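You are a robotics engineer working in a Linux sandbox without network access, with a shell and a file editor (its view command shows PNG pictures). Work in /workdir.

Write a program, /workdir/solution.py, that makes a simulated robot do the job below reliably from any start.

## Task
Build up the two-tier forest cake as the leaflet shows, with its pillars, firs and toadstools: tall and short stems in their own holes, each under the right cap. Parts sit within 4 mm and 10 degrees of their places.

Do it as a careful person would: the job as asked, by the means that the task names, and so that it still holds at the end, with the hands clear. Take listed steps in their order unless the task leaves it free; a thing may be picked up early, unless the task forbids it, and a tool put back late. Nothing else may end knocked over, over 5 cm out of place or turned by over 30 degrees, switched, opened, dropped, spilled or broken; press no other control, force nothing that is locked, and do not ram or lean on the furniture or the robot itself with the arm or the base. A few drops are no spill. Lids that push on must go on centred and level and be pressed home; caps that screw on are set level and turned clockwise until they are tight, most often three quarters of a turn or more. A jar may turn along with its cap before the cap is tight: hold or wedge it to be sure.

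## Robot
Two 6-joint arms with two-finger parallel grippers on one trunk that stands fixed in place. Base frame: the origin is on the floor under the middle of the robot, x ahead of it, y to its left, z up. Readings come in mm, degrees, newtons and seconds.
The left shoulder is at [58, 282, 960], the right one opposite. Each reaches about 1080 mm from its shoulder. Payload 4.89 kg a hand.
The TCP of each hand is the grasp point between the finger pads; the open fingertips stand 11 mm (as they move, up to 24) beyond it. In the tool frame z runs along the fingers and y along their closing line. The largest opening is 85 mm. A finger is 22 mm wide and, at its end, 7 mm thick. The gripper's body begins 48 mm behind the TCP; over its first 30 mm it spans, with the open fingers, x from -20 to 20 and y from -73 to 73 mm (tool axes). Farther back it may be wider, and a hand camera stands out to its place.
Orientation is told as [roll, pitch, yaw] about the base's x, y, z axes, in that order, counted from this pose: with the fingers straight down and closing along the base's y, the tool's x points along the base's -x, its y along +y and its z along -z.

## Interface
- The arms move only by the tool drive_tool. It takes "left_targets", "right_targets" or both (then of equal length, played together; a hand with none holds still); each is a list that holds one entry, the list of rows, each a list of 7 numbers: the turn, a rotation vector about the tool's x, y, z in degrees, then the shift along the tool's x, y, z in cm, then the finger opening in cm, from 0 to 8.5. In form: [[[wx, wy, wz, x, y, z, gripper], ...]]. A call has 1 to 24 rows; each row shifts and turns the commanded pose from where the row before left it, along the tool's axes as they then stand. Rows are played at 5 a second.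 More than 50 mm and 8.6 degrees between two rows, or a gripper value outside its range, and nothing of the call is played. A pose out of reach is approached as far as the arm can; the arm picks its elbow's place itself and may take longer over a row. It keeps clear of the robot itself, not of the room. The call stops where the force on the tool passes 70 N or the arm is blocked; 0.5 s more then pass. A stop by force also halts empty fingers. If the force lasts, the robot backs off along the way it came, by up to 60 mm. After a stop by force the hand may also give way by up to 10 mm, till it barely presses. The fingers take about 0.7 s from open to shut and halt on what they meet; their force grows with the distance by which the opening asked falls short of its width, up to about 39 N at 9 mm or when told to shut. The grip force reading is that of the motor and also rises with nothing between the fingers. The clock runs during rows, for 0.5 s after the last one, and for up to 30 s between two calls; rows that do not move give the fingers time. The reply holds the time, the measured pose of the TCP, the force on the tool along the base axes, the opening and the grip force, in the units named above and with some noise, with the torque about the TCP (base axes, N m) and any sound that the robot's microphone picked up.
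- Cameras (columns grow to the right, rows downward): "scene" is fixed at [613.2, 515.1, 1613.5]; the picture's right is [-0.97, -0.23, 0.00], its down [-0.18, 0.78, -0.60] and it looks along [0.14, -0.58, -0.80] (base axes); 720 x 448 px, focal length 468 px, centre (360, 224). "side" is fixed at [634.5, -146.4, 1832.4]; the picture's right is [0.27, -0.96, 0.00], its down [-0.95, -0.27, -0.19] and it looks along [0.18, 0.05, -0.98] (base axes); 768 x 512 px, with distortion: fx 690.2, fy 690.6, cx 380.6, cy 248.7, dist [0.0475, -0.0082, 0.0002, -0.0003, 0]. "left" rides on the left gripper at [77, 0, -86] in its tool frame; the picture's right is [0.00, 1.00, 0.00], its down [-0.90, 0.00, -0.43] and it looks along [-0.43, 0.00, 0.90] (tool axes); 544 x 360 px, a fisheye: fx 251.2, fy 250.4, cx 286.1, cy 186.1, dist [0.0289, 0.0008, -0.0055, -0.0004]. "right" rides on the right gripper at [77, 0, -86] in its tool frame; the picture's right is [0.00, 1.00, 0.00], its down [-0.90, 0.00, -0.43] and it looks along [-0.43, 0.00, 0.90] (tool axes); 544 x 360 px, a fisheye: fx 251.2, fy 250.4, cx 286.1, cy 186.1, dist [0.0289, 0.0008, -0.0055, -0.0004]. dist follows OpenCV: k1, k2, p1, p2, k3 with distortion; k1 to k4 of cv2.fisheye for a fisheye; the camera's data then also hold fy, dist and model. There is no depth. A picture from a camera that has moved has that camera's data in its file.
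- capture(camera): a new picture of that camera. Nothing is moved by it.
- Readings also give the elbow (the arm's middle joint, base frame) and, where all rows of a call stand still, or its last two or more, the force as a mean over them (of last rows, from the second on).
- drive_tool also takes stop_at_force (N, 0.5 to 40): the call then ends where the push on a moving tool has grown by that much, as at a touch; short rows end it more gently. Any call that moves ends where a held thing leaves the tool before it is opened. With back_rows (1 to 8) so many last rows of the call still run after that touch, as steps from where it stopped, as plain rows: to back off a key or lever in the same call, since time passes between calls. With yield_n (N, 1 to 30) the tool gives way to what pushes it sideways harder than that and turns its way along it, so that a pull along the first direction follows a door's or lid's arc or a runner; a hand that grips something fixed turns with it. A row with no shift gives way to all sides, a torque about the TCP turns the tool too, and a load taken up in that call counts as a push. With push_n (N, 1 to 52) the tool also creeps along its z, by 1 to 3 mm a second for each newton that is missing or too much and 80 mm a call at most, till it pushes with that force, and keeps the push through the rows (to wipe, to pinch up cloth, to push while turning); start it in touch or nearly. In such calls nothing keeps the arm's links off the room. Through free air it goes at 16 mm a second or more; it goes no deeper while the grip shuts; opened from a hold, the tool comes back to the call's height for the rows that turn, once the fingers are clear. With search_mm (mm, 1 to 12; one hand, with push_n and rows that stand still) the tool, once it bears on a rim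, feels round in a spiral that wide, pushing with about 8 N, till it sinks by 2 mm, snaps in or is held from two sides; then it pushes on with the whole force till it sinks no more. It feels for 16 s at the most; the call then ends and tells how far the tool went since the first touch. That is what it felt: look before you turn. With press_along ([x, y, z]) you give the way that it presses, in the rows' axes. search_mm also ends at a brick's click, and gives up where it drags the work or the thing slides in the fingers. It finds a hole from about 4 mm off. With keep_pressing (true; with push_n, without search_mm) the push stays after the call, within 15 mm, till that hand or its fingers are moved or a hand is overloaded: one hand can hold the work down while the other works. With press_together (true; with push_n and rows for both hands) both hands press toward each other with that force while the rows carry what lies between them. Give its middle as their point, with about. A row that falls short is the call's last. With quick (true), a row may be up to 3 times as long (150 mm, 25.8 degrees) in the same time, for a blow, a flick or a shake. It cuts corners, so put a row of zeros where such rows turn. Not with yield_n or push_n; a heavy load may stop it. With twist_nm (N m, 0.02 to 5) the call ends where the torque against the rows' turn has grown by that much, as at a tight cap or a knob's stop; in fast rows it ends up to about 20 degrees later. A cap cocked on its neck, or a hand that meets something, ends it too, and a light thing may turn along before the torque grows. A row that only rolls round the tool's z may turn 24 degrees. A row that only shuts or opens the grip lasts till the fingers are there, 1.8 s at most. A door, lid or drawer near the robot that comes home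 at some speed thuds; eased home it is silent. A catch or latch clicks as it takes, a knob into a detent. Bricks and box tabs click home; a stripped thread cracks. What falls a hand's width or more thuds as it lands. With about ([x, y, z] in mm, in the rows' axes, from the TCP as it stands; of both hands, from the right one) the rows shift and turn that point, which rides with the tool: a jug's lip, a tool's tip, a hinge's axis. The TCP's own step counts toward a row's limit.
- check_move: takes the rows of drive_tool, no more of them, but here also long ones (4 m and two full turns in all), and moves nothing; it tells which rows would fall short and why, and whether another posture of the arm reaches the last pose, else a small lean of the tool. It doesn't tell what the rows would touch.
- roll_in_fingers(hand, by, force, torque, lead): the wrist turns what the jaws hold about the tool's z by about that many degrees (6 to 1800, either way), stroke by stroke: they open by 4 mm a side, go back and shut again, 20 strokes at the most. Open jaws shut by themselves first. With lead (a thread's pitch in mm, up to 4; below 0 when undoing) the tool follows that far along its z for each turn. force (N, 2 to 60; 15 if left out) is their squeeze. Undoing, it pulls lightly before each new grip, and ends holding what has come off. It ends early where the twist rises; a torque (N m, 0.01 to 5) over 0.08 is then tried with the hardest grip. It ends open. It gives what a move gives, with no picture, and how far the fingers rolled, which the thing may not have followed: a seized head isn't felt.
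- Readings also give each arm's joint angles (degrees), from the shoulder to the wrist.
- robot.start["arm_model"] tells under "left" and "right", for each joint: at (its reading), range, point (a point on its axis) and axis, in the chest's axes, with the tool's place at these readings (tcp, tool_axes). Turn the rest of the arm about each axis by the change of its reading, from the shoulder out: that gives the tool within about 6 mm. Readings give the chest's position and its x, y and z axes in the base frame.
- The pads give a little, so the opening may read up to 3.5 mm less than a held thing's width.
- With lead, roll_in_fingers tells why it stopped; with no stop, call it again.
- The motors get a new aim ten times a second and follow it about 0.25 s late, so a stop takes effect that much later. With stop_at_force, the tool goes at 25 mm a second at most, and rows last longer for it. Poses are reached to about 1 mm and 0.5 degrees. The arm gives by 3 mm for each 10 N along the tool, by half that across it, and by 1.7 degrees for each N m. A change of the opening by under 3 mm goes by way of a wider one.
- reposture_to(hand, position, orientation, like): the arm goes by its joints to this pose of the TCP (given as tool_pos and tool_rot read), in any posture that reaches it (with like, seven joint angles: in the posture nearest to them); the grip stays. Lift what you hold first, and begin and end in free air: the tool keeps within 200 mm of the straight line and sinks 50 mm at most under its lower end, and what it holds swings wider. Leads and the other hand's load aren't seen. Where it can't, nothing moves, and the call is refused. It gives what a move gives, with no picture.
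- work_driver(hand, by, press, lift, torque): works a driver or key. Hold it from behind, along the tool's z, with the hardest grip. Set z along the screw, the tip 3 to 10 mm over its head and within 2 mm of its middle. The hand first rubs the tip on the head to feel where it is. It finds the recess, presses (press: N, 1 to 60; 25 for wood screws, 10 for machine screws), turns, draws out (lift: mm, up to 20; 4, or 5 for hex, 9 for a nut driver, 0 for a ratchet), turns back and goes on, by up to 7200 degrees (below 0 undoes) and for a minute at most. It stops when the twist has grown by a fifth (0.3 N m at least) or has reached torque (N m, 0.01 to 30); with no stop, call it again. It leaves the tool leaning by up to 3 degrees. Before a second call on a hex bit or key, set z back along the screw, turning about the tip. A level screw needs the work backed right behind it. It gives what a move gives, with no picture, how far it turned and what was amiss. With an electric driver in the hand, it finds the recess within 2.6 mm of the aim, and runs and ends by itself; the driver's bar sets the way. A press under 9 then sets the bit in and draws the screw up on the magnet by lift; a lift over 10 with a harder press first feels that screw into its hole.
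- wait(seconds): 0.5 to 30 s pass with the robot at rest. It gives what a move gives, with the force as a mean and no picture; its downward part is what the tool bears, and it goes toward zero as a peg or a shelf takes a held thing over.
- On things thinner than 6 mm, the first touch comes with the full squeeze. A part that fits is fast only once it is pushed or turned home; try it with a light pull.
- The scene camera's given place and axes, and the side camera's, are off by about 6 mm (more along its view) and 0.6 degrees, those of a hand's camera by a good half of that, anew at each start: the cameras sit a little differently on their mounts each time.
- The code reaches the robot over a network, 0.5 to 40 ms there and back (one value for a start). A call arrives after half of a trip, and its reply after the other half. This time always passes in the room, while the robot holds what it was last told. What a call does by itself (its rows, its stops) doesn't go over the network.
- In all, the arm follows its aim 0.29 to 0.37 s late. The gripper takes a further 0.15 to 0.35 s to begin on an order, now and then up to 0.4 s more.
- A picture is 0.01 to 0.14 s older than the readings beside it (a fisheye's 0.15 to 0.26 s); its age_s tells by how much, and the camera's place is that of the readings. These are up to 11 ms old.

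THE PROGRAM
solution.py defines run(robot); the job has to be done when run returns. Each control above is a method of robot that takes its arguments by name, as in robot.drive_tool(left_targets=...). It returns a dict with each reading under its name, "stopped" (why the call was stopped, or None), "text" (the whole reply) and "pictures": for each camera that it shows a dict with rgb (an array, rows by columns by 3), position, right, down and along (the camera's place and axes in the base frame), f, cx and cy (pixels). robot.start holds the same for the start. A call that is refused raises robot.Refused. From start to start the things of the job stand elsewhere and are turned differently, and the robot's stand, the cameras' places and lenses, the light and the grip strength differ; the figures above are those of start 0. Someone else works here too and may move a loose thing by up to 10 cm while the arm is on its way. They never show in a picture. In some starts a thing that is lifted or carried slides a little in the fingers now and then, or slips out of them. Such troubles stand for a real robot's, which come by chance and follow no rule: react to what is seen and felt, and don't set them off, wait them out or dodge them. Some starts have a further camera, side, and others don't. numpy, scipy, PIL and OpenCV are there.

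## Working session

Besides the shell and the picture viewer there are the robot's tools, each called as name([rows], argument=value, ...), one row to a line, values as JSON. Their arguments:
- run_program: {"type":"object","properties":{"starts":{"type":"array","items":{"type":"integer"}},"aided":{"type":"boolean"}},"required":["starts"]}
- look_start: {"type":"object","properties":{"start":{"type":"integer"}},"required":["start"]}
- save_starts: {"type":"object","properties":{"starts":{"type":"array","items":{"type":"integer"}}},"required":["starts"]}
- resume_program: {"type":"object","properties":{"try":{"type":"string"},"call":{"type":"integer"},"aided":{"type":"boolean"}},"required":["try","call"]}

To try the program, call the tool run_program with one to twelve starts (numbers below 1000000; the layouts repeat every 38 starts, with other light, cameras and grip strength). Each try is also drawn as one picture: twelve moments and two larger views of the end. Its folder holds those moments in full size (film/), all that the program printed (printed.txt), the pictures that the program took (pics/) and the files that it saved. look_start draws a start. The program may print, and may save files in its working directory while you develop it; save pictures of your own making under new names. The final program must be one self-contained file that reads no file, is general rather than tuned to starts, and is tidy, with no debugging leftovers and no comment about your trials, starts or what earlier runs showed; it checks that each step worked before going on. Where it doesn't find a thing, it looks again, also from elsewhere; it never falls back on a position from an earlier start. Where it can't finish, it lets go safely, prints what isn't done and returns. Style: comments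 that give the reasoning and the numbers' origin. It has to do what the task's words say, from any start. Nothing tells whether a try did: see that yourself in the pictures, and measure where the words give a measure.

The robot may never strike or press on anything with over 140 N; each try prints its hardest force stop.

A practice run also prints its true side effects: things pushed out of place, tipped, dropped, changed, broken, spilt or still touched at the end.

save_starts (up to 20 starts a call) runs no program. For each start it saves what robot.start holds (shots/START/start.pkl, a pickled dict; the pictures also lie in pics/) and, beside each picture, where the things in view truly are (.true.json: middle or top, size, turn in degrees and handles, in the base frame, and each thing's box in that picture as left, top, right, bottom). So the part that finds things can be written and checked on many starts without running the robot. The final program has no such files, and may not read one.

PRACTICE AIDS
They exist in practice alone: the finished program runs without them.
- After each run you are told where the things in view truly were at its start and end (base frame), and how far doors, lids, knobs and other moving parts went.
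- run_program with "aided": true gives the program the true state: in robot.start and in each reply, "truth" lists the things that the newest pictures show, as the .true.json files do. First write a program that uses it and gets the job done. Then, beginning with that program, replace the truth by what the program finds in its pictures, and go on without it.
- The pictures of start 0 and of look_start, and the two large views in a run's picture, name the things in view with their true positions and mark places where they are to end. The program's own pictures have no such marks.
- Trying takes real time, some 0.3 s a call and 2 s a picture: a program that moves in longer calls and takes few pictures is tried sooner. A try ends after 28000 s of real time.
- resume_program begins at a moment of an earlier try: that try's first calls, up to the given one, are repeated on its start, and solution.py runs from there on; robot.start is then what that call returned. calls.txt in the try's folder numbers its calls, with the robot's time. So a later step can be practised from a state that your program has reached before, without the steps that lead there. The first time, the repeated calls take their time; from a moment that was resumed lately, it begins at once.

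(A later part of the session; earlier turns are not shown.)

```bash
cd /workdir; sed -n 1,330p src/p7_job.py
```

```text
# ---------------------------------------------------------------------------------------------
# Looking over the table
# ---------------------------------------------------------------------------------------------
# Where the survey looks on each side of the cake: ahead and aside of its middle, and from which
# azimuth and elevation.  Every spot of the table is then seen from at least three directions.
SURVEY = ((-130, 230, 180, 65), (60, 230, 60, 70), (-130, 400, 135, 60), (60, 400, 90, 60), (-30, 300, -100, 55))
RACK_KINDS, SLATE_KINDS = ("pillar", "tall", "short", "fir"), CAPS + ("tier",)


class Surveyor(Rig):
    """Keeps the bench up to date with what the hand cameras show."""

    def __init__(self, robot):
        super().__init__(robot)
        self.last_seen = None       # where a part went missing

    def spot(self, ahead, aside, z):
        return np.array([[self.bench.cake[0] + ahead, self.bench.cake[1] + aside, z]])

    def look_at(self, points, azimuth, elevation, distance=260.0):
        """A picture of a place: from an empty hand, and from the one on that side of the cake, if it can."""
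        side = 1 if points[0, 1] + 100 * heading(azimuth)[1] > self.bench.cake[1] else -1
        arms = sorted(self.arms, key=lambda arm: (bool(arm.held), arm.sign != side))
        return self.observe(arms, points, looking_from(azimuth, elevation), distance)

    def overview(self):
        """Finds the cake in a picture from each hand; if need be, the hands move on outward."""
        for ahead, aside in ((700.0, 190.0), (620.0, 420.0), (780.0, 300.0)):
            views = []
            for arm in self.arms:
                self.travel(arm, np.array([ahead, arm.sign * aside - 90.0, 1060.0]), tool_axes(0, 0, 0))
                views.append(self.shoot(arm))
                views[-1].retint(table_tint(views[-1]))
            middle = find_cake(views)
            if middle is not None:
                return middle
        raise Trouble("the cake is nowhere in sight")

    def survey(self):
        """Finds the cake, calibrates the hand cameras on its holes, and finds the trays and the parts."""
        bench = self.bench
        bench.cake = np.append(self.overview(), 0.0)
        close, wide = [], []
        for arm in self.arms:
            for azimuth, elevation in ((180, 89), (180, 50), (90, 50), (20, 62)):
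                cost = looking_from(arm.sign * azimuth, elevation)
                close.append((arm, self.observe([arm], self.spot(0, 0, CAKE_TOP + 1), cost, 215.0)))
            for ahead, aside, azimuth, elevation in SURVEY:
                cost = looking_from(arm.sign * azimuth, elevation)
                wide.append((arm, self.observe([arm], self.spot(ahead, arm.sign * aside, TABLE + 30), cost, 260.0)))
        pose, score = match_holes([view for _, view in close[:2] + close[4:6]], CAKE_HOLES, bench.cake, 16, np.arange(0.0, 360, 2))
        if score < 0.35:
            raise Trouble("the cake's holes are not where its board is")
        bench.cake, misfit = calibrate(pose, close)
        if misfit > 0.8:
            raise Trouble("the pictures of the cake's holes do not agree")
        for arm in self.arms:
            own = [view for owner, view in close + wide if owner is arm]
            arm.tint = board_tint(own, bench)
            for view in own:
                view.remount(arm.mount)
                view.retint(arm.tint)
        views = [view for _, view in close + wide]
        self.take_stock(views)
        bench.table = find_table(views, bench)

    def take_stock(self, views, around=None):
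        """Brings the bench up to date with pictures: what is no longer there is struck off, and what is
        missing is looked for round a point, or else round its tray and then all over the table."""
        bench = self.bench
        self.locate_cake(views)
        for kind in TRAYS:
            tray = bench.trays.get(kind)
            if tray:
                tray = fit(tray, facing(views, tray.middle, 6), bench, leeway(2, 0, 0, 1))
            if not tray or tray.sight > 1.5:
                tray = tray if tray and tray.score > 0.3 else find_tray(kind, views, bench)
                bench.trays.update({kind: tray} if tray else {})
        for seat in SEATS[::-1]:    # what bears another part is in its place as long as that is
            if seat in bench.built and not any(seat in above.bases for above in bench.built):
                self.review(bench.built[seat], views)
        for part in list(bench.loose):
            self.review(part, views)
        if around is not None:
            find_parts(STOCK, views, bench, around, (200, 200))
        else:
            for kind, kinds, half in (("rack", RACK_KINDS, (220, 220)), ("slate", SLATE_KINDS, (360, 220))):
                if kind in bench.trays:
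                    find_parts(kinds, views, bench, bench.trays[kind].pose, half)
            find_parts(STOCK, views, bench, bench.cake, (280, 520))
        bench.surveyed = sum(bench.missing().values()) <= sum(bool(arm.held) for arm in self.arms)

    def review(self, part, views):
        """Fits a part anew if the views show enough of its place, and strikes it off if it is not there."""
        views = [view for view in views if norm(view.eye - part.middle) < 340]
        if Match(part, views, self.bench, [part]).sight > 1.2:
            self.bench.remove(part)
            found = confirm(part, views, self.bench, known=True)
            if found:
                self.bench.add(found)
            else:
                self.last_seen = part.middle

    def locate_cake(self, views):
        """Follows the cake, which slides easily, by its open holes.  Returns how many were seen."""
        bench = self.bench
        pose, count = relocate(bench.cake, bench.open_holes(), views, bench)
        bench.move_cake(pose)
        return count

    def check_cake(self):
        """Looks whether the cake is still where it was; seen from above, its outline then scores 0.4 or more."""
        bench, view = self.bench, self.look_at(self.spot(0, 0, CAKE_TOP), 180, 70)
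        cake = fit(Part("cake", [*bench.cake[:2], TABLE]), [view], bench, leeway(1.0, 0.3, 0.1))
        if cake.score < 0.35 or norm(cake.foot[:2] - bench.cake[:2]) > 4:
            self.regain_cake(110.0)

    def regain_cake(self, search):
        """Finds the cake after a shift of up to search mm, by its open holes and the bores of its pillars."""
        bench = self.bench
        bench.surveyed = False
        views = [self.look_at(self.spot(0, 0, CAKE_TOP), azimuth, 75, 260.0) for azimuth in (100, 180, 260)]
        holes = bench.open_holes() + [(seat.foot + OUTLINE["pillar"][-1, 0] * UP, SMALL_HOLE) for seat in PILLARS if seat in bench.built]
        pose, score = match_holes(views, holes, bench.cake, search, bench.cake[2] + np.arange(-40.0, 40.1, 0.5))
        if score < 0.3:
            raise Trouble("the cake's holes are not found again")
        bench.move_cake(pose)
        self.take_stock(views, bench.cake)

    def search(self):
        """Looks for missing parts: round the place where one was last seen, then all over the table,
        and each time from other directions."""
        self.bench.surveyed = False
        for shift in (0, 60, 200):
            if self.last_seen is not None:
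                place = np.append(self.last_seen[:2], self.bench.floor(self.last_seen[None])[0] + 15)
                self.take_stock([self.look_at(place[None], shift + azimuth, 60, 230.0) for azimuth in (60, 180, 300)], place)
            if self.bench.missing():
                self.take_stock([self.look_at(self.spot(ahead, side * aside, TABLE + 30), side * (azimuth + shift), elevation)
                                 for side in (1, -1) for ahead, aside, azimuth, elevation in SURVEY + ((100, 90, 40, 70), (-150, 90, 160, 55))])
            if not self.bench.missing():
                return
        raise Stuck("cannot find " + ", ".join(self.bench.missing()))

    def inspect(self):
        """Looks at the cake from all round; a part that does not sit right counts as loose again."""
        views = [self.look_at(self.spot(*(50 * heading(azimuth))[:2], CAKE_TOP + 10), azimuth, 40, 215.0) for azimuth in (70, 150, 210, 290)]
        self.take_stock(views, self.bench.cake)

    def places_of_rest(self, part):
        """Poses in which a part can be left for a while: in holes of the rack that are seen to be open
        and of its size, and on bare table beside the trays."""
        bench, kind, places = self.bench, part.kind, []
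        others = np.vstack([other.rings().reshape(-1, 3) for other in bench.parts([part])])
        for tray in bench.trays.values():
            view = self.look_at(tray.middle[None], 180, 80)
            if tray.kind == "rack" and kind in RACK_KINDS:
                seen = sight_holes(view, tray.pose, [(mouth, hole_radius(kind)) for mouth in RACK_MOUTHS], 4.0)[1]
                places += [Part(kind, mouth - rack_depth(kind) * UP) for mouth in seen]
            beside = [(x, y, TABLE) * np.append(np.add(tray.half, 55), 1) for x in (-1, 0, 1) for y in (-1, 0, 1) if x or y]
            for spot in on_table(tray.pose, beside):
                if kind in RACK_KINDS:
                    poses = [lying(kind, spot, way, bench) for way in heading(np.arange(0.0, 360, 90))]
                else:
                    poses = [Part(kind, spot)]
                for pose in poses:
                    under = (pose.rings()[:, :, None] + 12 * heading(np.arange(0, 360, 90))).reshape(-1, 3) * [1, 1, 0] + TABLE * UP
                    if (np.all(bench.floor(under) == TABLE) and bench.within_table(under, 25.0)
                            and cKDTree(others[:, :2]).query(under[:, :2])[0].min() > 15
                            and np.percentile(colour_map([view], "cream", under), 5) > 0.15):
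                        places.append(pose)
        return places


# ---------------------------------------------------------------------------------------------
# Handling one part
# ---------------------------------------------------------------------------------------------
TOUCH = 4.0         # N; well over the force readings' noise, and too little to shift the cake
PUSH = 9.0          # N, to get a part past the chamfer of its hole
HOVER = 14.0        # a part waits so far over its hole while it is measured; it may have slid a little
# A peg's tip is 2.6 mm thinner than its hole on each side.  A miss is mostly across the closing line.
OFFSETS_TO_TRY = ((0, 0), (2.5, 0), (-2.5, 0), (0, 2.2), (0, -2.2), (4.5, 0), (-4.5, 0), (2.5, 2.5), (-2.5, -2.5), (2.5, -2.5), (-2.5, 2.5))


class Handler(Surveyor):
    """Takes parts and puts them down."""

    def recheck(self, part, views):
        """Fits a loose part anew; a lying one also end for end, as its two ends look much alike."""
        guesses = [part] + ([lying(part.kind, part.middle, unit(-part.axis * [1, 1, 0]), self.bench)] if 45 < part.lean < 135 else [])
        self.bench.remove(part)
        self.last_seen = part.middle
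        found = list(filter(None, (confirm(guess, views, self.bench, known=True) for guess in guesses)))
        part = max(found, key=lambda part: part.score) if found else None
        if not part or Match(part, views[-1:], self.bench).score < 0.15:
            raise Trouble(f"a {guesses[0].kind} is no longer where it was")
        self.bench.add(part)
        return part

    def grasp(self, part, plan):
        """Shuts the fingers on a part where it is.  The last look comes just before they go down."""
        bench, arm, grip = self.bench, plan.arm, plan.grip
        p, R = poses_for(grip.held, as_gripped(part, grip), np.array(plan.azimuth))
        later = unit(p + R @ CAMERA + 60 * UP - part.middle)

        def cost(outward):
            """The part's flank, from a direction well apart from that of the last look."""
            return abs(angle_between(outward, later) - 55) + 40 * dot(outward, part.axis) ** 2 + 30 * np.maximum(0.6 - outward[:, 2], 0)

        views = [self.observe([arm, self.other(arm)], part.at(np.array([0.6, 0.8, 1.0]) * part.length), cost, 180.0, [part])]
        arm.set_grip(grip.opening)
        relief = bench.relief()
        self.travel(arm, p + UP * relief.lift(self.cloud(arm, p, R)), R, relief, descend=False)
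        views.append(self.shoot(arm))
        seen = self.recheck(part, views)
        part, relief = as_gripped(seen, grip), bench.relief([] if grip.skew else [seen])

        # The azimuth that keeps the hand turned as it is, or one close by.
        offsets = np.arange(-15.0, 16.0, 5.0)
        costs, p, R = rate_poses(arm, grip, part, bearing(np.array(across(part.axis)) @ R[:, 1]) + offsets, bench, relief)
        k = np.argmin(costs + abs(offsets) / 10)
        p, R = p[k], R[k]
        if np.isinf(costs[k]) or angle_between(R[:, 2], arm.R[:, 2]) > 25:
            raise Trouble(f"the {part.kind} lies otherwise than it seemed, and needs another grip")
        bench.remove(seen)
        above = np.append(p[:2], arm.p[2])
        arm.settle(above, R, 0.8, 2)
        if arm.move(p, R, stop_at_force=TOUCH) and arm.p[2] > p[2] + 2.5:
            arm.move(above, R)
            raise Trouble(f"the fingers met something on their way to the {part.kind}")
        arm.settle(p, R)
        arm.set_grip(0.0)
        width = arm.opening
        if not grip.width - 4.5 < width < 2 * part.outline[:, 1].clip(0, grip.width / 2 + 3).max() + 2:
            arm.set_grip(max(grip.opening, width + PLAY))
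            arm.move(above, R)
            raise Trouble(f"the fingers shut to {width:.1f} mm on a {part.kind}")
        arm.origin, arm.taken = part, (arm.p, arm.R)
        arm.hold(part)
        # The pads centre the part, and line a long one up between them.
        held, height = arm.held, (grip.held.at(grip.height) - arm.held.foot) @ arm.held.axis
        axis = held.axis if part.kind in CAPS else unit(held.axis * [1, 0, 1])
        arm.held = Part(part.kind, held.at(height) * [1, 0, 1] - height * axis, axis)

    def pick(self, part, plan):
        """Takes a part, and draws it out of any hole that it stands in."""
        arm = plan.arm
        self.grasp(part, plan)
        arm.move(arm.p + UP * (self.bench.floor(part.foot[None])[0] - part.foot[2] + 8).clip(8), step=10.0)
        self.check_hold(arm)

    def check_hold(self, arm):
        if arm.held and arm.opening < 4.0:
            kind, self.last_seen, arm.held = arm.held.kind, arm.p, None
            raise Trouble(f"the {kind} has slipped out of the fingers")

    def watch(self, arm, below, elevation, shun=None):
        """Pictures of a held part and of a point below it: from the other hand, which looks along the
        closing line, since the part slides across that, if it can get there; and from the holding hand."""
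        def cost(outward):
            level = unit(outward * [1, 1, 0])
            aside = np.degrees(np.arccos(abs(level @ arm.R[:, 1]).clip(0, 1)))
            repeat = 0 if shun is None else np.maximum(60 - angle_between(outward, shun), 0)
            return abs(90 - angle_between(outward, UP) - elevation) + 0.4 * abs(aside - 20) + repeat

        points = np.vstack([arm.load().at(np.array([-1.0, 4.0, 9.0])), below])
        try:
            views = [self.observe([self.other(arm)], points, cost, 175.0)]
        except Trouble:
            views = []
            self.park(self.other(arm))
        views.append(self.shoot(arm))
        self.check_hold(arm)
        return views

    def gauge(self, arm, views):
        """Measures how the part sits in the fingers.  They centre it along their closing line; across
        that it may have slid, and it may have swung about the line.  The less the pictures show of it,
        the better a changed pose has to fit; a cap's dome looks nearly the same at any swing."""
        x, y, z = arm.R.T
        expected, pivot = arm.load(), arm.p + (fingertip(arm.opening) - 7) * z
        firm = 3.0 if expected.kind in CAPS else 1.0
        spin = [2.0 * expected.axis] if isinstance(expected, Tier) else []
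        ways = freedoms([2.5 * x, 2.5 * z, 0.3 * y], [5 * y / firm, np.cross(y, expected.axis), *spin])
        best = (0.0, None)
        for angle, slide in itertools.product((0, -12, 12, -25, 25, -40, 40), (0, -6, 6, 13, -13)):
            swung = expected.moved(turn(angle * y), pivot - turn(angle * y) @ pivot - slide * expected.axis)
            part = fit(swung, views, self.bench, ways)
            change = 0.0015 * firm * angle_between(part.axis, expected.axis) + 0.004 * norm(part.middle - expected.middle)
            best = max(best, (part.score - change / max(part.sight, 0.3) ** 2, part), key=lambda pair: pair[0])
        if best[0] < 0.17:
            raise Trouble(f"the {expected.kind} cannot be made out in the fingers")
        arm.hold(best[1])
        for view in views:
            view.load = best[1]

    def gauge_pegs(self, arm):
        """Shows the tier's underside to the other hand, in free air in front of the cake."""
        R = turn(UP * wrap(180 - bearing(-arm.R[:, 2]))) @ arm.R if arm.R[2, 2] > -0.99 else arm.R
        self.travel(arm, np.array([self.bench.cake[0] - 190, arm.sign * 40, 1000.0]) - R @ arm.held.foot, R)
        views = self.watch(arm, np.zeros((0, 3)), -30)
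        body = fit(arm.load(), views, self.bench, leeway(2, 3, 4))
        trials = [Tier(body.foot, body.axis, heading(angle)) for angle in np.arange(0.0, 90, 4)]
        arm.hold(max(trials, key=lambda tier: Match(tier, views[:1], self.bench).scatter(leeway(0.5, 0.5, 0.3, 2), 0.8)[1]))
        self.gauge(arm, views)

    def poses_over(self, arm, goal, relief):
        """The tool poses in which the held part is at its goal, with their costs.  If the part has slid
        up, the fingertips end on the surface and it drops the last of the way."""
        azimuths = np.arange(0.0, 360, 7.5)
        if isinstance(goal, Tier):
            R = poses_for(arm.held, goal, np.array(0.0))[1]
            azimuths = bearing(goal.spoke) - bearing(R @ arm.held.spoke) + np.arange(0.0, 360, 90)
        return rate_poses(arm, Grip(0.0, arm.held, arm.opening, arm.opening + PLAY), goal, azimuths, self.bench, relief, give=5.0)

    def pose_over(self, arm, goal, relief):
        """The best of them, and of equals the nearest."""
        costs, p, R = self.poses_over(arm, goal, relief)
        if np.isinf(costs.min()):
            raise Trouble(f"there is no room for the hand at the {goal.kind}'s place")
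        k = np.argmin(costs + 0.01 * abs(arm.joints(p, R)[0] - arm.joints(arm.p, arm.R)[0]).max(axis=1))
        return p[k], R[k]

    def hover(self, arm, goal, depth):
        """Brings the held part over its goal."""
        relief = self.bench.relief()
        p, R = self.pose_over(arm, goal, relief)
        self.travel(arm, p + (depth + HOVER) * UP, R, relief)

    @staticmethod
```

```bash
cd /workdir; sed -n 331,600p src/p7_job.py; cat dev/look.py dev/rec.py dev/sub.py
```

```text
    def aligned(arm, goal):
        """The tool pose nearest to the present one in which the held part is at its goal."""
        R = swing(arm.R @ arm.held.axis, goal.axis) @ arm.R
        if isinstance(goal, Tier):
            R = turn(UP * wrap(bearing(goal.spoke) - bearing(R @ arm.held.spoke), 90)) @ R
        return goal.foot - R @ arm.held.foot, R

    def lower(self, arm, goal, depth, offset):
        """Lowers the held part by touch, offset mm across and along the closing line.  Returns whether it
        has gone in; if not, it is lifted off the rim again."""
        def short_of():
            return (arm.load().foot - goal.foot)[2]

        p, R = self.aligned(arm, goal)
        closing = unit(R[:, 1] * [1, 1, 0])
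        p = p + offset[0] * np.cross(closing, UP) + offset[1] * closing
        arm.settle(np.append(p[:2], arm.p[2]), R, 1.5, 1)
        arm.settle(p + (depth + 3) * UP, R, 0.35)
        # At each stop the hand gives way to where the chamfer guides the part, and goes on from there.
        for force in (TOUCH, PUSH, PUSH):
            before = short_of()
            arm.move(arm.p - (before + 3.5) * UP, step=10.0, stop_at_force=force)
            if short_of() < 2.0 or (force == PUSH and short_of() > before - 1.0):
                break
        self.check_hold(arm)
        if short_of() < np.clip(depth / 2, 3.0, 15.0):
            return True
        arm.move(arm.p + (depth + 3 - short_of()) * UP, step=15.0)
        return False

    def put(self, arm, aim, depth):
        """Puts the held part depth mm into a hole, or onto a pin.  aim gives the goal, corrected by any
        pictures that it is handed.  After a miss it is measured from elsewhere, and more offsets are tried."""
        goal, shun, misses = aim(), None, 0
        if isinstance(goal, Tier):
            self.gauge_pegs(arm)
        for _ in range(6):
            self.hover(arm, goal, depth)
            views = self.watch(arm, goal.at(np.array([depth + 1.0])), 0 if goal.kind == "tier" else 15 if goal.kind in CAPS else 30, shun)
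            self.gauge(arm, views)
            goal = aim(views)
            if angle_between(arm.load().axis, goal.axis) > 7:   # it has swung: straighten it, and look again
                continue
            if any(self.lower(arm, goal, depth, offset) for offset in OFFSETS_TO_TRY[:1 + 2 * misses]):
                self.let_go(arm, goal)
                return
            arm.move(arm.p + (HOVER - 3) * UP)
            shun, misses = unit(views[0].eye - goal.foot), misses + 1
        raise Trouble(f"the {goal.kind} does not go into its place")

    def release(self, arm):
        """Opens, and rises clear of the part."""
        part, arm.held = arm.load(), None
        self.last_seen = part.middle
        arm.set_grip(arm.opening + PLAY - 1)
        tip = (arm.p + fingertip(arm.opening) * arm.R[:, 2])[2] - PAD_HALF * abs(arm.R[2, 0])
        arm.move(arm.p + UP * max(part.rings()[..., 2].max() + 12 - tip, 20.0), step=15.0)

    def let_go(self, arm, goal):
        """Releases a part, and looks at how it has been left."""
        self.release(arm)
        part = confirm(goal, [self.shoot(hand) for hand in self.arms], self.bench, known=True)
        if not part:
            raise Trouble(f"the {goal.kind} is not seen where it was put")
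        self.bench.add(part)

    def set_down(self, arm, p, R):
        """Goes down to a tool pose, or a little beyond it, till the held part bears on something."""
        self.travel(arm, p + HOVER * UP, R, descend=False)
        arm.move(p - 4 * UP, R, stop_at_force=TOUCH)
        self.check_hold(arm)

    def put_down(self, arm, place):
        """Leaves the held part at a place of rest; a hole is measured anew in the pictures."""
        depth = self.bench.floor(place.foot[None])[0] - place.foot[2]

        def aim(views=()):
            hole = ((place.foot[2] + depth) * UP, hole_radius(place.kind))
            return Part(place.kind, [*relocate(place.foot * [1, 1, 0], [hole], views, self.bench)[0][:2], place.foot[2]])

        if depth > 5:
            self.put(arm, aim, depth)
        else:
            self.set_down(arm, *self.pose_over(arm, place, self.bench.relief()))
            self.let_go(arm, place)

    def empty(self, arm):
        """Gets a part out of the fingers after a trouble.  It goes where the hand has most room, and
        rather stands than lies; if that fails too, it is lowered by touch where it came from."""
        try:
            arm.follow([], rest=2)      # time for fingers that have lost it to shut
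            self.check_hold(arm)
            places, relief = [arm.origin] + self.places_of_rest(arm.held), self.bench.relief()
            self.put_down(arm, min(places, key=lambda place: self.poses_over(arm, place, relief)[0].min() + place.lean / 5))
        except Trouble as trouble:
            print("Trouble:", trouble)
            if arm.held:
                self.set_down(arm, *arm.taken)
                self.release(arm)


# ---------------------------------------------------------------------------------------------
# The job
# ---------------------------------------------------------------------------------------------
AWKWARD = 30.0      # easy plans cost about 10; from this cost on, handling a part twice may be safer
DRAW = 40.0         # how far the cake may be drawn nearer; the task lets things end 50 mm from their place


class Builder(Handler):
    """Builds the kit up in the leaflet's order."""

    def __init__(self, robot):
        super().__init__(robot)
        self.drawn = False      # whether the cake has been drawn nearer
        self.inspected = None   # how many parts were built in at the last inspection

    def goal(self, seat, views=()):
        """Where a seat's part has to go; pictures, if given, first correct what it goes into or onto."""
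        bench, bases = self.bench, seat.bases
        if views and not self.locate_cake(views) and not bases:
            if fit(Part("cake", [*bench.cake[:2], TABLE]), views, bench, leeway(0.5, 0.3, 0.1)).score < 0.1:
                raise Trouble("the cake is not seen in its place")
        for base in bases if views else []:
            bench.built[base] = fit(bench.built[base], views, bench, leeway(1.0, 0.3, 0.7))
            if bench.built[base].score < 0.12 and bench.built[base].sight > 0.5:
                self.last_seen = bench.built.pop(base).middle
                raise Trouble(f"the {base.kind} is not seen in its place")
        tops = np.array([bench.built[base].at(bench.built[base].length) for base in bases])
        if seat is TIER:
            pose = fit_pose(bench.cake, np.array([[*base.mouth[:2], seat.mouth[2]] for base in PILLARS]), tops)[0]
            return Tier(on_table(pose, seat.foot), UP, heading(pose[2]))
        return Part(seat.kind, [*tops[0, :2], seat.foot[2]] if bases else on_table(bench.cake, seat.foot))

    def choose(self, seats):
        """The part for the first of some seats, and its plan.  Like parts are shared out among like
        seats at the least cost in all."""
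        alike = [seat for seat in seats if seat.kind == seats[0].kind]
        parts = [part for part in self.bench.loose if part.kind == seats[0].kind]
        plans = [plan_grips(self.arms, part, [self.goal(seat) for seat in alike], self.bench) for part in parts]
        order = min(itertools.permutations(range(len(parts)), len(alike)),
                    key=lambda order: sum(min(plans[n][k].cost, 500) * (1 + 0.01 * (k == 0)) for k, n in enumerate(order)))
        return parts[order[0]], plans[order[0]][0]

    def draw_nearer(self):
        """Draws the cake toward the robot by a pillar, along a way that is free."""
        bench, self.drawn = self.bench, True
        for way in heading(np.array([180.0, 160.0, 200.0, 140.0, 220.0])):
            middle = np.append(bench.cake[:2], 0) + DRAW * way
            rim = middle + (BOARD_RADIUS + 4) * heading(bearing(way) + np.arange(-90.0, 91, 3))
            if np.any(bench.floor(rim) > TABLE) or any(norm((part.rings() - middle)[..., :2]).min() < BOARD_RADIUS + 6 for part in bench.loose):
                continue
            # The farther a pillar stands from the line of the pull, the more the cake turns.
            for seat in sorted(PILLARS, key=lambda seat: norm(np.cross(way, (bench.built[seat].foot - middle) * [1, 1, 0]))):
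                pillar = bench.built[seat]
                plan = plan_grips(self.arms, pillar, [pillar], bench)[0]
                if plan.arm:
                    self.grasp(pillar, plan)
                    start = plan.arm.p
                    plan.arm.move(start + DRAW * way, step=4.0, stop_at_force=25.0)
                    bench.built[seat] = plan.arm.origin
                    bench.move_cake(bench.cake + (plan.arm.p - start) * [1, 1, 0])
                    self.release(plan.arm)
                    self.regain_cake(12.0)
                    return
        raise Stuck("a place on the cake is out of reach")

    def plan_detour(self, part, goal, direct):
        """The place of rest by way of which a part best gets to its goal, and the plan to take it there;
        or None and the direct plan.  Costs add up as squares: one awkward grip is worse than two fair ones.
        A skew grip leaves the part's pose in doubt, so it only serves to lay it down elsewhere."""
        bench, best, limit = self.bench, (None, direct), min(direct.cost - 2, 120.0)
        places = self.places_of_rest(part)
        for skew in (False, True):
            if skew:
                places = [place for place in places if place.lean > 45 and part.lean > 45 and limit > 2 * AWKWARD]
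            firsts = plan_grips(self.arms, part, places, bench, limit, skew)
            bench.remove(part)
            for place, first in sorted(zip(places, firsts), key=lambda pair: pair[1].cost):
                cost = first.cost + norm(place.foot - part.foot) / 100
                if cost < limit:
                    second = plan_grips(self.arms, place, [goal], bench, np.sqrt(limit ** 2 - cost ** 2))[0]
                    if second.arm:
                        best, limit = (place, first), np.hypot(cost, second.cost) - 1
            bench.add(part)
        return best

    def advance(self, seats):
        """Builds in the next part, or brings that a step nearer."""
        seat, goal = seats[0], self.goal(seats[0])
        part, plan = self.choose(seats)
        if seat in FIRS and not plan.arm and not self.drawn and not plan_grips(self.arms, goal, [goal], self.bench)[0].arm:
            self.draw_nearer()
            return
        place = None
        if plan.cost > AWKWARD:
            place, plan = self.plan_detour(part, goal, plan)
        if not plan.arm:
            raise Stuck("no grip has room for a " + seat.kind)
        plan.arm.setbacks[plan.grip.style] += 1     # unless all goes well
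        self.pick(part, plan)
        if place:
            self.put_down(plan.arm, place)
        else:
            self.bench.tried[seat] += 1
            self.put(plan.arm, functools.partial(self.goal, seat), seat.depth)
        plan.arm.setbacks[plan.grip.style] = 0

    def recover(self):
        """Gets back to a known state: at the start, and after a trouble."""
        if any(arm.tint is None for arm in self.arms):
            self.survey()
        else:
            self.check_cake()
        for arm in self.arms:
            if arm.held:
                self.empty(arm)

    def build(self):
        """Works step by step.  The cake is inspected before the tier covers it, and at the end."""
        bench, troubled, troubles = self.bench, True, 0
        for _ in range(4 * len(SEATS)):
            try:
                if troubled:
                    self.recover()
                troubled = False
                if bench.missing():
                    self.search()
                seats = next(filter(None, ([seat for seat in step if seat not in bench.built] for step in STEPS)), [])
                if seats in ([TIER], []) and self.inspected != len(bench.built):
                    self.inspect()
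                    self.inspected = len(bench.built)
                elif seats:
                    self.inspected = None
                    self.advance(seats)
                else:
                    return
            except Trouble as trouble:
                print("Trouble:", trouble)
                troubled, troubles = True, troubles + 1
                if troubles == 15:
                    break
        raise Stuck("too many tries have come to nothing")

    def withdraw(self):
        """Lets go of anything that is still held, and takes the hands clear."""
        for arm in sorted(self.arms, key=lambda arm: not arm.held):
            try:
                if arm.held:
                    self.empty(arm)
                self.park(arm)
            except Trouble as trouble:
                print("Trouble:", trouble)


def run(robot):
    builder = Builder(robot)
    try:
        builder.build()
    except Stuck as reason:
        print("Stopped:", reason)
    builder.withdraw()
    left = [seat.kind for seat in SEATS if seat not in builder.bench.built]
    print("Not built in: " + ", ".join(left) if left else "The cake is built.")
exec(open('/workdir/dev/data.py').read())
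def mk(t):
    if t is None: return None
    p=Part(*t[:3]) if t[3] is None else Tier(*t[1:4]);p.score=t[4];return p
class Run:
    def __init__(s,d):
        s.d='/workdir/runs/'+d;s.start=pickle.load(open(s.d+'/start.pk','rb'));s.log=pickle.load(open(s.d+'/log.pk','rb'));s.Refused=Exception
        s.caps=[k for k,(n,_,_) in enumerate(s.log,1) if n=='capture']
        fs=sorted((f for f in glob.glob(s.d+'/pics/*.png') if '/000_' not in f),key=lambda f:int(os.path.basename(f).split('_')[0]));s.files=dict(zip(s.caps,fs))
    def before(s,k,n=2): return [c for c in s.caps if c<=k][-n:]
    def rig(s,k):
        k=s.before(k,1)[0];b=Builder(s);st=s.log[k-1][2]['state'];B=b.bench
        B.cake=st['cake'];B.trays={n:Tray(n,p) for n,p in st['trays'].items()};B.loose=[mk(t) for t in st['loose']];B.built={SEATS[i]:mk(t) for i,t in st['built'].items()};B.tried=collections.Counter(SEATS[i] for i in st['tried']);B.surveyed=True;B.table=st.get('table',B.table)
        for a,(m,t,h,g) in zip(b.arms,st['arms']): a.mount,a.tint,a.held,a.grip=m,t,mk(h),g
        q=[q for _,_,q in s.log[:k] if 'left_tool_pos' in q][-1];[a.read(q) for a in b.arms];return b
    def view(s,k,like=None):
        b=s.rig(k);n,kw,q=s.log[k-1];i=int(kw['camera']=='right');a=b.arms[i];c=(like or b).arms[i]
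        v=View(dict(q['pictures'][a.side],rgb=cv2.imread(s.files[k])[...,::-1].copy()),c.mount,c.tint);v.hide_hand(a);v.side=a.side;v.k=k
        v.hands=[(hand_boxes(x.opening)[:9 if x is a else None],x.p,x.R) for x in b.arms];return v
    def views(s,k,n=2): return [s.view(c) for c in s.before(k,n)]
    def truth(s,k): return s.log[s.before(k,1)[0]-1][2].get('truth',[])
    def text(s,k): return [l for l in s.log[k-1][2]['text'].split('\n') if not l.startswith(('chest','truth'))]
def bright(im): return np.clip(im*(190/max(np.percentile(im,95),60)),0,255).astype(np.uint8)
def calls(r,a,b):
    for k in range(a,b+1):
        n,kw,q=r.log[k-1]
        if n=='capture': print(k,'capture',kw['camera']);continue
        s='left' if 'left_targets' in kw else 'right';rows=np.array(kw[s+'_targets'][0])
        print(k,s[0],len(rows),f'g{rows[-1,6]*10:.0f}',*[f'{x}={y}' for x,y in kw.items() if 'targ' not in x],q['clock'],q[s+'_tool_pos'],q[s+'_tool_rot'],q[s+'_force'],q[s+'_opening'],*[l[:130] for l in r.text(k) if not l.startswith(('left_','right_','left joints','right joints','clock'))])

# ---- development only -------------------------------------------------------------------------
import pickle as _pickle, traceback as _tb, time as _time
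np.set_printoptions(precision=1,suppress=True,linewidth=200)
class Recorder:
    def __init__(s,robot):
        s._r=robot;s.start=robot.start;s.Refused=robot.Refused;s.log=[];s.clock=0
        _pickle.dump(robot.start,open('start.pk','wb'))
    def __getattr__(s,name):
        f=getattr(s._r,name)
        def call(**kw):
            r=f(**kw)
            q=dict(r);q['pictures']={c:{k:v for k,v in p.items() if k!='rgb'} for c,p in r.get('pictures',{}).items()}
            if name=='capture' and _B[0]: q['state']=_snap(_B[0])
            s.log.append((name,kw,q));s.clock=r.get('clock',s.clock)
            if r.get('stopped') and 'stop_at_force' not in kw or 'search_mm' in kw or 'sound' in r['text'].lower(): say('  !',[l[:110] for l in r['text'].split('\n') if not l.startswith(('left_','right_','chest','clock','truth','left joints','right joints'))][:3])
            return r
        return call
_R=[None];_B=[None]
def _pt(p): return p and (p.kind,p.foot,p.axis,getattr(p,'spoke',None),p.score)
def _snap(b):
    B=b.bench
    return dict(table=B.table,cake=B.cake,trays={k:t.pose for k,t in B.trays.items()},loose=[_pt(p) for p in B.loose],built={SEATS.index(s):_pt(p) for s,p in B.built.items()},
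        tried=[SEATS.index(s) for s in B.tried.elements()],arms=[(a.mount,a.tint,_pt(a.held),a.grip) for a in b.arms])
def say(*a): print(f'[{len(_R[0].log):4d} {_R[0].clock:5.0f}]',*a)
def _wrap(cls,name,before=None,after=None):
    f=getattr(cls,name)
    def g(self,*a,**k):
        c=before(self,*a,**k) if before else None
        r=f(self,*a,**k)
        if after: after(self,r,c,*a,**k)
        return r
    setattr(cls,name,g)
def _d(p): return f'{p.kind} {p.foot.round().astype(int)} lean {p.lean:.0f} sc {p.score:.2f}'
def _g(g): q=g.held.at(g.height);return f"tilt {np.degrees(np.arctan2(g.held.axis[0],-g.held.axis[2])):.0f}@{g.height:.0f} ({q[0]:.0f},{fingertip(g.width)-q[2]:.0f})"+(f" SKEW {g.skew} open {g.opening:.0f}" if g.skew else "")
_wrap(Builder,'take_stock',None,lambda s,r,c,*a,**k:say('stock cake',s.bench.cake,'built',len(s.bench.built),'loose',len(s.bench.loose),'missing',dict(s.bench.missing()),*[(p.kind,round(float(p.score),2)) for p in s.bench.parts() if 0<p.score<.3]))
_wrap(Builder,'survey',None,lambda s,r,c:say('table',s.bench.table.ravel()))
_wrap(Builder,'grasp',lambda s,p,pl:say('PICK',_d(p),pl.arm.side[0],_g(pl.grip),f'cost {pl.cost:.0f}'),lambda s,r,c,p,pl:say(f'  got d {pl.arm.origin.middle-p.middle} sc {pl.arm.origin.score:.2f} open {pl.arm.opening}'))
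_wrap(Builder,'gauge',lambda s,arm,v:arm.held,lambda s,r,c,arm,v:say(f'  gauge d {arm.held.foot-c.foot} ang {angle_between(arm.held.axis,c.axis):.1f} sc {v[0].load.score:.2f} sight {v[0].load.sight:.1f} eye {(v[0].eye-v[0].load.foot).round().astype(int)}'))
_wrap(Builder,'locate_cake',lambda s,v:s.bench.cake,lambda s,r,c,v:say(f'  cake d {s.bench.cake-c} holes {r}') if norm(s.bench.cake-c)>1.2 else None)
_wrap(Builder,'lower',None,lambda s,r,c,arm,goal,depth,o:say(f'  lower {"in" if r else "MISS"} {o} short {(arm.load().foot-goal.foot)[2]:.1f} off {(arm.load().foot-goal.foot)[:2]} force {arm.force}'))
_wrap(Builder,'let_go',None,lambda s,r,c,arm,goal:say('  left',*[(f'd {p.middle-goal.middle} lean {p.lean:.1f} sc {p.score:.2f}','LOOSE'*(p in s.bench.loose)) for p in s.bench.parts() if p.kind==goal.kind and norm(p.middle-goal.middle)<25][0]))
for _n in ('put_down','plan_detour','empty','draw_nearer','regain_cake','search','inspect'): _wrap(Builder,_n,lambda s,*a,_n=_n:say(_n.upper()))
_wrap(Builder,'__init__',None,lambda s,r,c,robot:_B.__setitem__(0,s))
_run=run
def run(robot):
    r=_R[0]=Recorder(robot)
    try: _run(r)
    except Exception: _tb.print_exc(file=__import__('sys').stdout)
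    finally:
        _pickle.dump(r.log,open('log.pk','wb'));print('calls',len(r.log),'pics',sum(n=='capture' for n,_,_ in r.log),'cpu',round(_time.process_time()));print('\n'*2500)
def sub(f,a,b):
    f='/workdir/src/'+f+'.py' if '/' not in f else f
    s=open(f).read();assert s.count(a)==1,(f,a,s.count(a));open(f,'w').write(s.replace(a,b))
def between(f,a,b,new):
    f='/workdir/src/'+f+'.py' if '/' not in f else f
    s=open(f).read();assert s.count(a)==1,(f,a,s.count(a));i=s.index(a);j=s.index(b,i) if b else len(s);open(f,'w').write(s[:i]+new+s[j:])
```

```bash
cd /workdir; ls runs | tr '\n' ' '; echo; for d in runs/01[0-9]_* runs/009*; do grep -n -A4 -E "PICK (short|tall).*lean (6|7|8|9|10|11)[0-9] " $d/printed.txt | grep -v '^--' | sed -e "s#^[0-9]*[-:]##" | cut -c1-125 | sed -e "s#^#${d:5:3}_${d:14} #" | grep -E "PICK|got|gauge|Trouble" | grep -v "^$" | awk '/PICK/{n=0} {if(n++<3)print}' | cut -c1-130; done | head -120
```

```text
003_start0 004_start0 005_start34 006_start34 007_start34 008_start2 008_start22 008_start30 009_start15 009_start19 009_start26 009_start32 009_start37 009_start6 010_start2 010_start22 010_start6 011_start0 011_start26 011_start34 011_start37 013_start41 014_start39 014_start60 014_start63 014_start66 014_start73 014_start79 015_start115 015_start117 015_start118 015_start119 015_start121 015_start124 015_start131 015_start137 015_start143 015_start145 015_start147 015_start149 
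011_26 [ 266   388] PICK short [713  63 749] lean 94 sc 0.31 l tilt -60@32 (-8,4) cost 27
011_26 Trouble: a short is no longer where it was
011_26 [ 284   416] PICK short [713  62 749] lean 94 sc 0.42 r tilt -60@32 (-8,4) cost 28
011_26 [ 299   444]   got d [ 1.1 -0.6 -0. ] sc 0.37 open 14.3
011_26 [ 308   458]   gauge d [-0.5  0.3 -0.1] ang 1.1 sc 0.44 sight 1.4 eye [-107  105  101]
011_26 [ 327   480] PICK short [768  -1 749] lean 94 sc 0.45 r tilt 90@26 (8,4) cost 25
011_26 [ 341   506]   got d [0.8 1.2 0.3] sc 0.52 open 15.4
011_26 [ 349   521]   gauge d [-5.4  0.2  5.5] ang 16.2 sc 0.26 sight 0.6 eye [  3 111 104]
011_34 [ 287   358] PICK short [739 167 749] lean 94 sc 0.35 r tilt -60@32 (-8,4) cost 32
011_34 Trouble: a short is no longer where it was
011_34 [ 313   407] PICK short [738 167 749] lean 94 sc 0.41 r tilt -60@29 (-6,5) cost 34
011_34 Trouble: a short is no longer where it was
011_34 [ 338   450] PICK short [738 167 749] lean 94 sc 0.45 r tilt -70@32 (-8,4) cost 35
011_34 [ 353   474]   got d [ 0.8 -0.5  0.1] sc 0.45 open 15.1
011_34 [ 362   485]   gauge d [-0.9  0.1 -0.3] ang 0.3 sc 0.52 sight 1.3 eye [-141   35  100]
011_34 [ 410   538] PICK tall [791 127 750] lean 93 sc 0.51 r tilt -80@36 (0,4) cost 27
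011_34 [ 424   560]   got d [ 1.5 -0.5  0. ] sc 0.54 open 16.4
011_34 [ 434   577]   gauge d [ 0.2 -0.  -0.2] ang 0.7 sc 0.51 sight 1.7 eye [-140   37   99]
014_63 [ 279   349] PICK short [643 253 750] lean 95 sc 0.33 l tilt -60@32 (-8,4) cost 30
014_63 [ 292   370]   got d [ 0.  -0.1 -0.2] sc 0.00 open 12.8
014_63 [ 302   381]   gauge d [ 1.3 -0.3  1.1] ang 2.0 sc 0.51 sight 1.4 eye [  -1 -141   99]
014_73 [ 406   575] PICK tall [705  77 750] lean 93 sc 0.54 r tilt 60@36 (6,5) cost 32
014_73 [ 421   596]   got d [-0.1 -1.4  0.8] sc 0.00 open 16.1
014_73 [ 431   612]   gauge d [-0.  -0.3  2.2] ang 2.1 sc 0.48 sight 1.4 eye [-137   33  104]
014_79 [ 358   467] PICK tall [875  74 750] lean 93 sc 0.42 r tilt -80@36 (0,4) SKEW -15 open 37 cost 34
014_79 [ 370   494]   got d [ 0.9 -1.4 -0.4] sc 0.00 open 16.3
014_79 Trouble: the tall is not seen where it was put
014_79 [ 495   690] PICK tall [ 628 -534  750] lean 93 sc 0.27 r tilt -50@36 (-6,5) cost 17
014_79 Trouble: a tall is no longer where it was
015_117 [ 385   592] PICK tall [876  74 751] lean 94 sc 0.41 r tilt -80@36 (0,4) SKEW -15 open 37 cost 36
015_117 [ 398   617]   got d [-0.5 -0.5 -0.1] sc 0.00 open 15.8
015_117 [ 408   630] PICK tall [ 917 -435  750] lean 93 sc 0.63 r tilt -60@36 (-6,5) cost 19
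015_117 [ 424   650]   got d [0.1 0.2 0.6] sc 0.00 open 16.1
015_117 [ 434   666]   gauge d [-2.   0.6  0.4] ang 1.6 sc 0.48 sight 1.3 eye [-115   71  101]
015_118 [ 390   667] PICK short [714 129 750] lean 95 sc 0.32 r tilt -60@32 (-8,4) cost 32
015_118 [ 404   697]   got d [-1.5  0.6 -0.3] sc 0.00 open 14.1
015_118 Trouble: the short has slipped out of the fingers
015_118 [ 427   746] PICK short [723 126 750] lean 95 sc 0.44 r tilt -60@29 (-6,5) cost 32
015_118 [ 439   770]   got d [-1.   1.2 -0.2] sc 0.00 open 14.5
015_118 [ 448   785]   gauge d [-1.1  0.1  2. ] ang 3.5 sc 0.43 sight 1.3 eye [-139   33  100]
015_124 [ 261   450] PICK short [716 379 750] lean 95 sc 0.35 l tilt 90@32 (-8,4) cost 34
015_124 [ 278   475]   got d [ 0.3 -0.2  0.1] sc 0.00 open 13.0
015_124 [ 287   489]   gauge d [0.7 0.  0.3] ang 0.4 sc 0.53 sight 1.0 eye [-138  -39  101]
015_124 [ 308   522] PICK short [714 280 750] lean 95 sc 0.36 r tilt -60@32 (-8,4) cost 36
015_124 [ 322   548]   got d [ 0.5 -0.6  0.1] sc 0.00 open 14.1
015_124 [ 331   561]   gauge d [-0.6 -0.2  0. ] ang 1.0 sc 0.43 sight 1.3 eye [-150   36   98]
015_131 [ 260   396] PICK short [775 219 750] lean 95 sc 0.38 l tilt 90@32 (-8,4) cost 33
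015_131 Trouble: a short is no longer where it was
015_131 [ 281   431] PICK short [780 303 756] lean 0 sc 0.50 l tilt 0@26 (0,11) cost 5
015_131 [ 330   500] PICK short [748 160 750] lean 95 sc 0.44 l tilt -60@32 (-8,4) cost 30
015_131 [ 347   526]   got d [ 0.6 -0.9  0.3] sc 0.00 open 12.4
015_131 Trouble: the short has slipped out of the fingers
015_143 [ 298   526] PICK short [729 172 750] lean 95 sc 0.34 r tilt -60@32 (-8,4) cost 34
015_143 Trouble: the fingers shut to 0.2 mm on a short
015_143 [ 330   590] PICK short [632 190 750] lean 95 sc 0.39 l tilt -60@32 (-8,4) cost 30
015_143 [ 343   618]   got d [ 0.4 -0.9  0.1] sc 0.00 open 14.3
015_143 [ 352   633]   gauge d [-1.   0.2  0.4] ang 1.9 sc 0.50 sight 1.4 eye [  -1 -139   98]
015_149 [ 426   741] PICK tall [706  77 750] lean 93 sc 0.55 l tilt -90@36 (6,5) cost 34
015_149 [ 442   770]   got d [-0.8 -0.1  0.7] sc 0.00 open 15.8
015_149 [ 452   788] PICK tall [737 313 750] lean 93 sc 0.62 l tilt -50@36 (-6,5) cost 25
015_149 [ 465   810]   got d [-0.  -0.4  0.7] sc 0.00 open 15.5
015_149 [ 474   826]   gauge d [2.2 0.3 2.4] ang 0.5 sc 0.40 sight 1.4 eye [ -73 -130  106]
```

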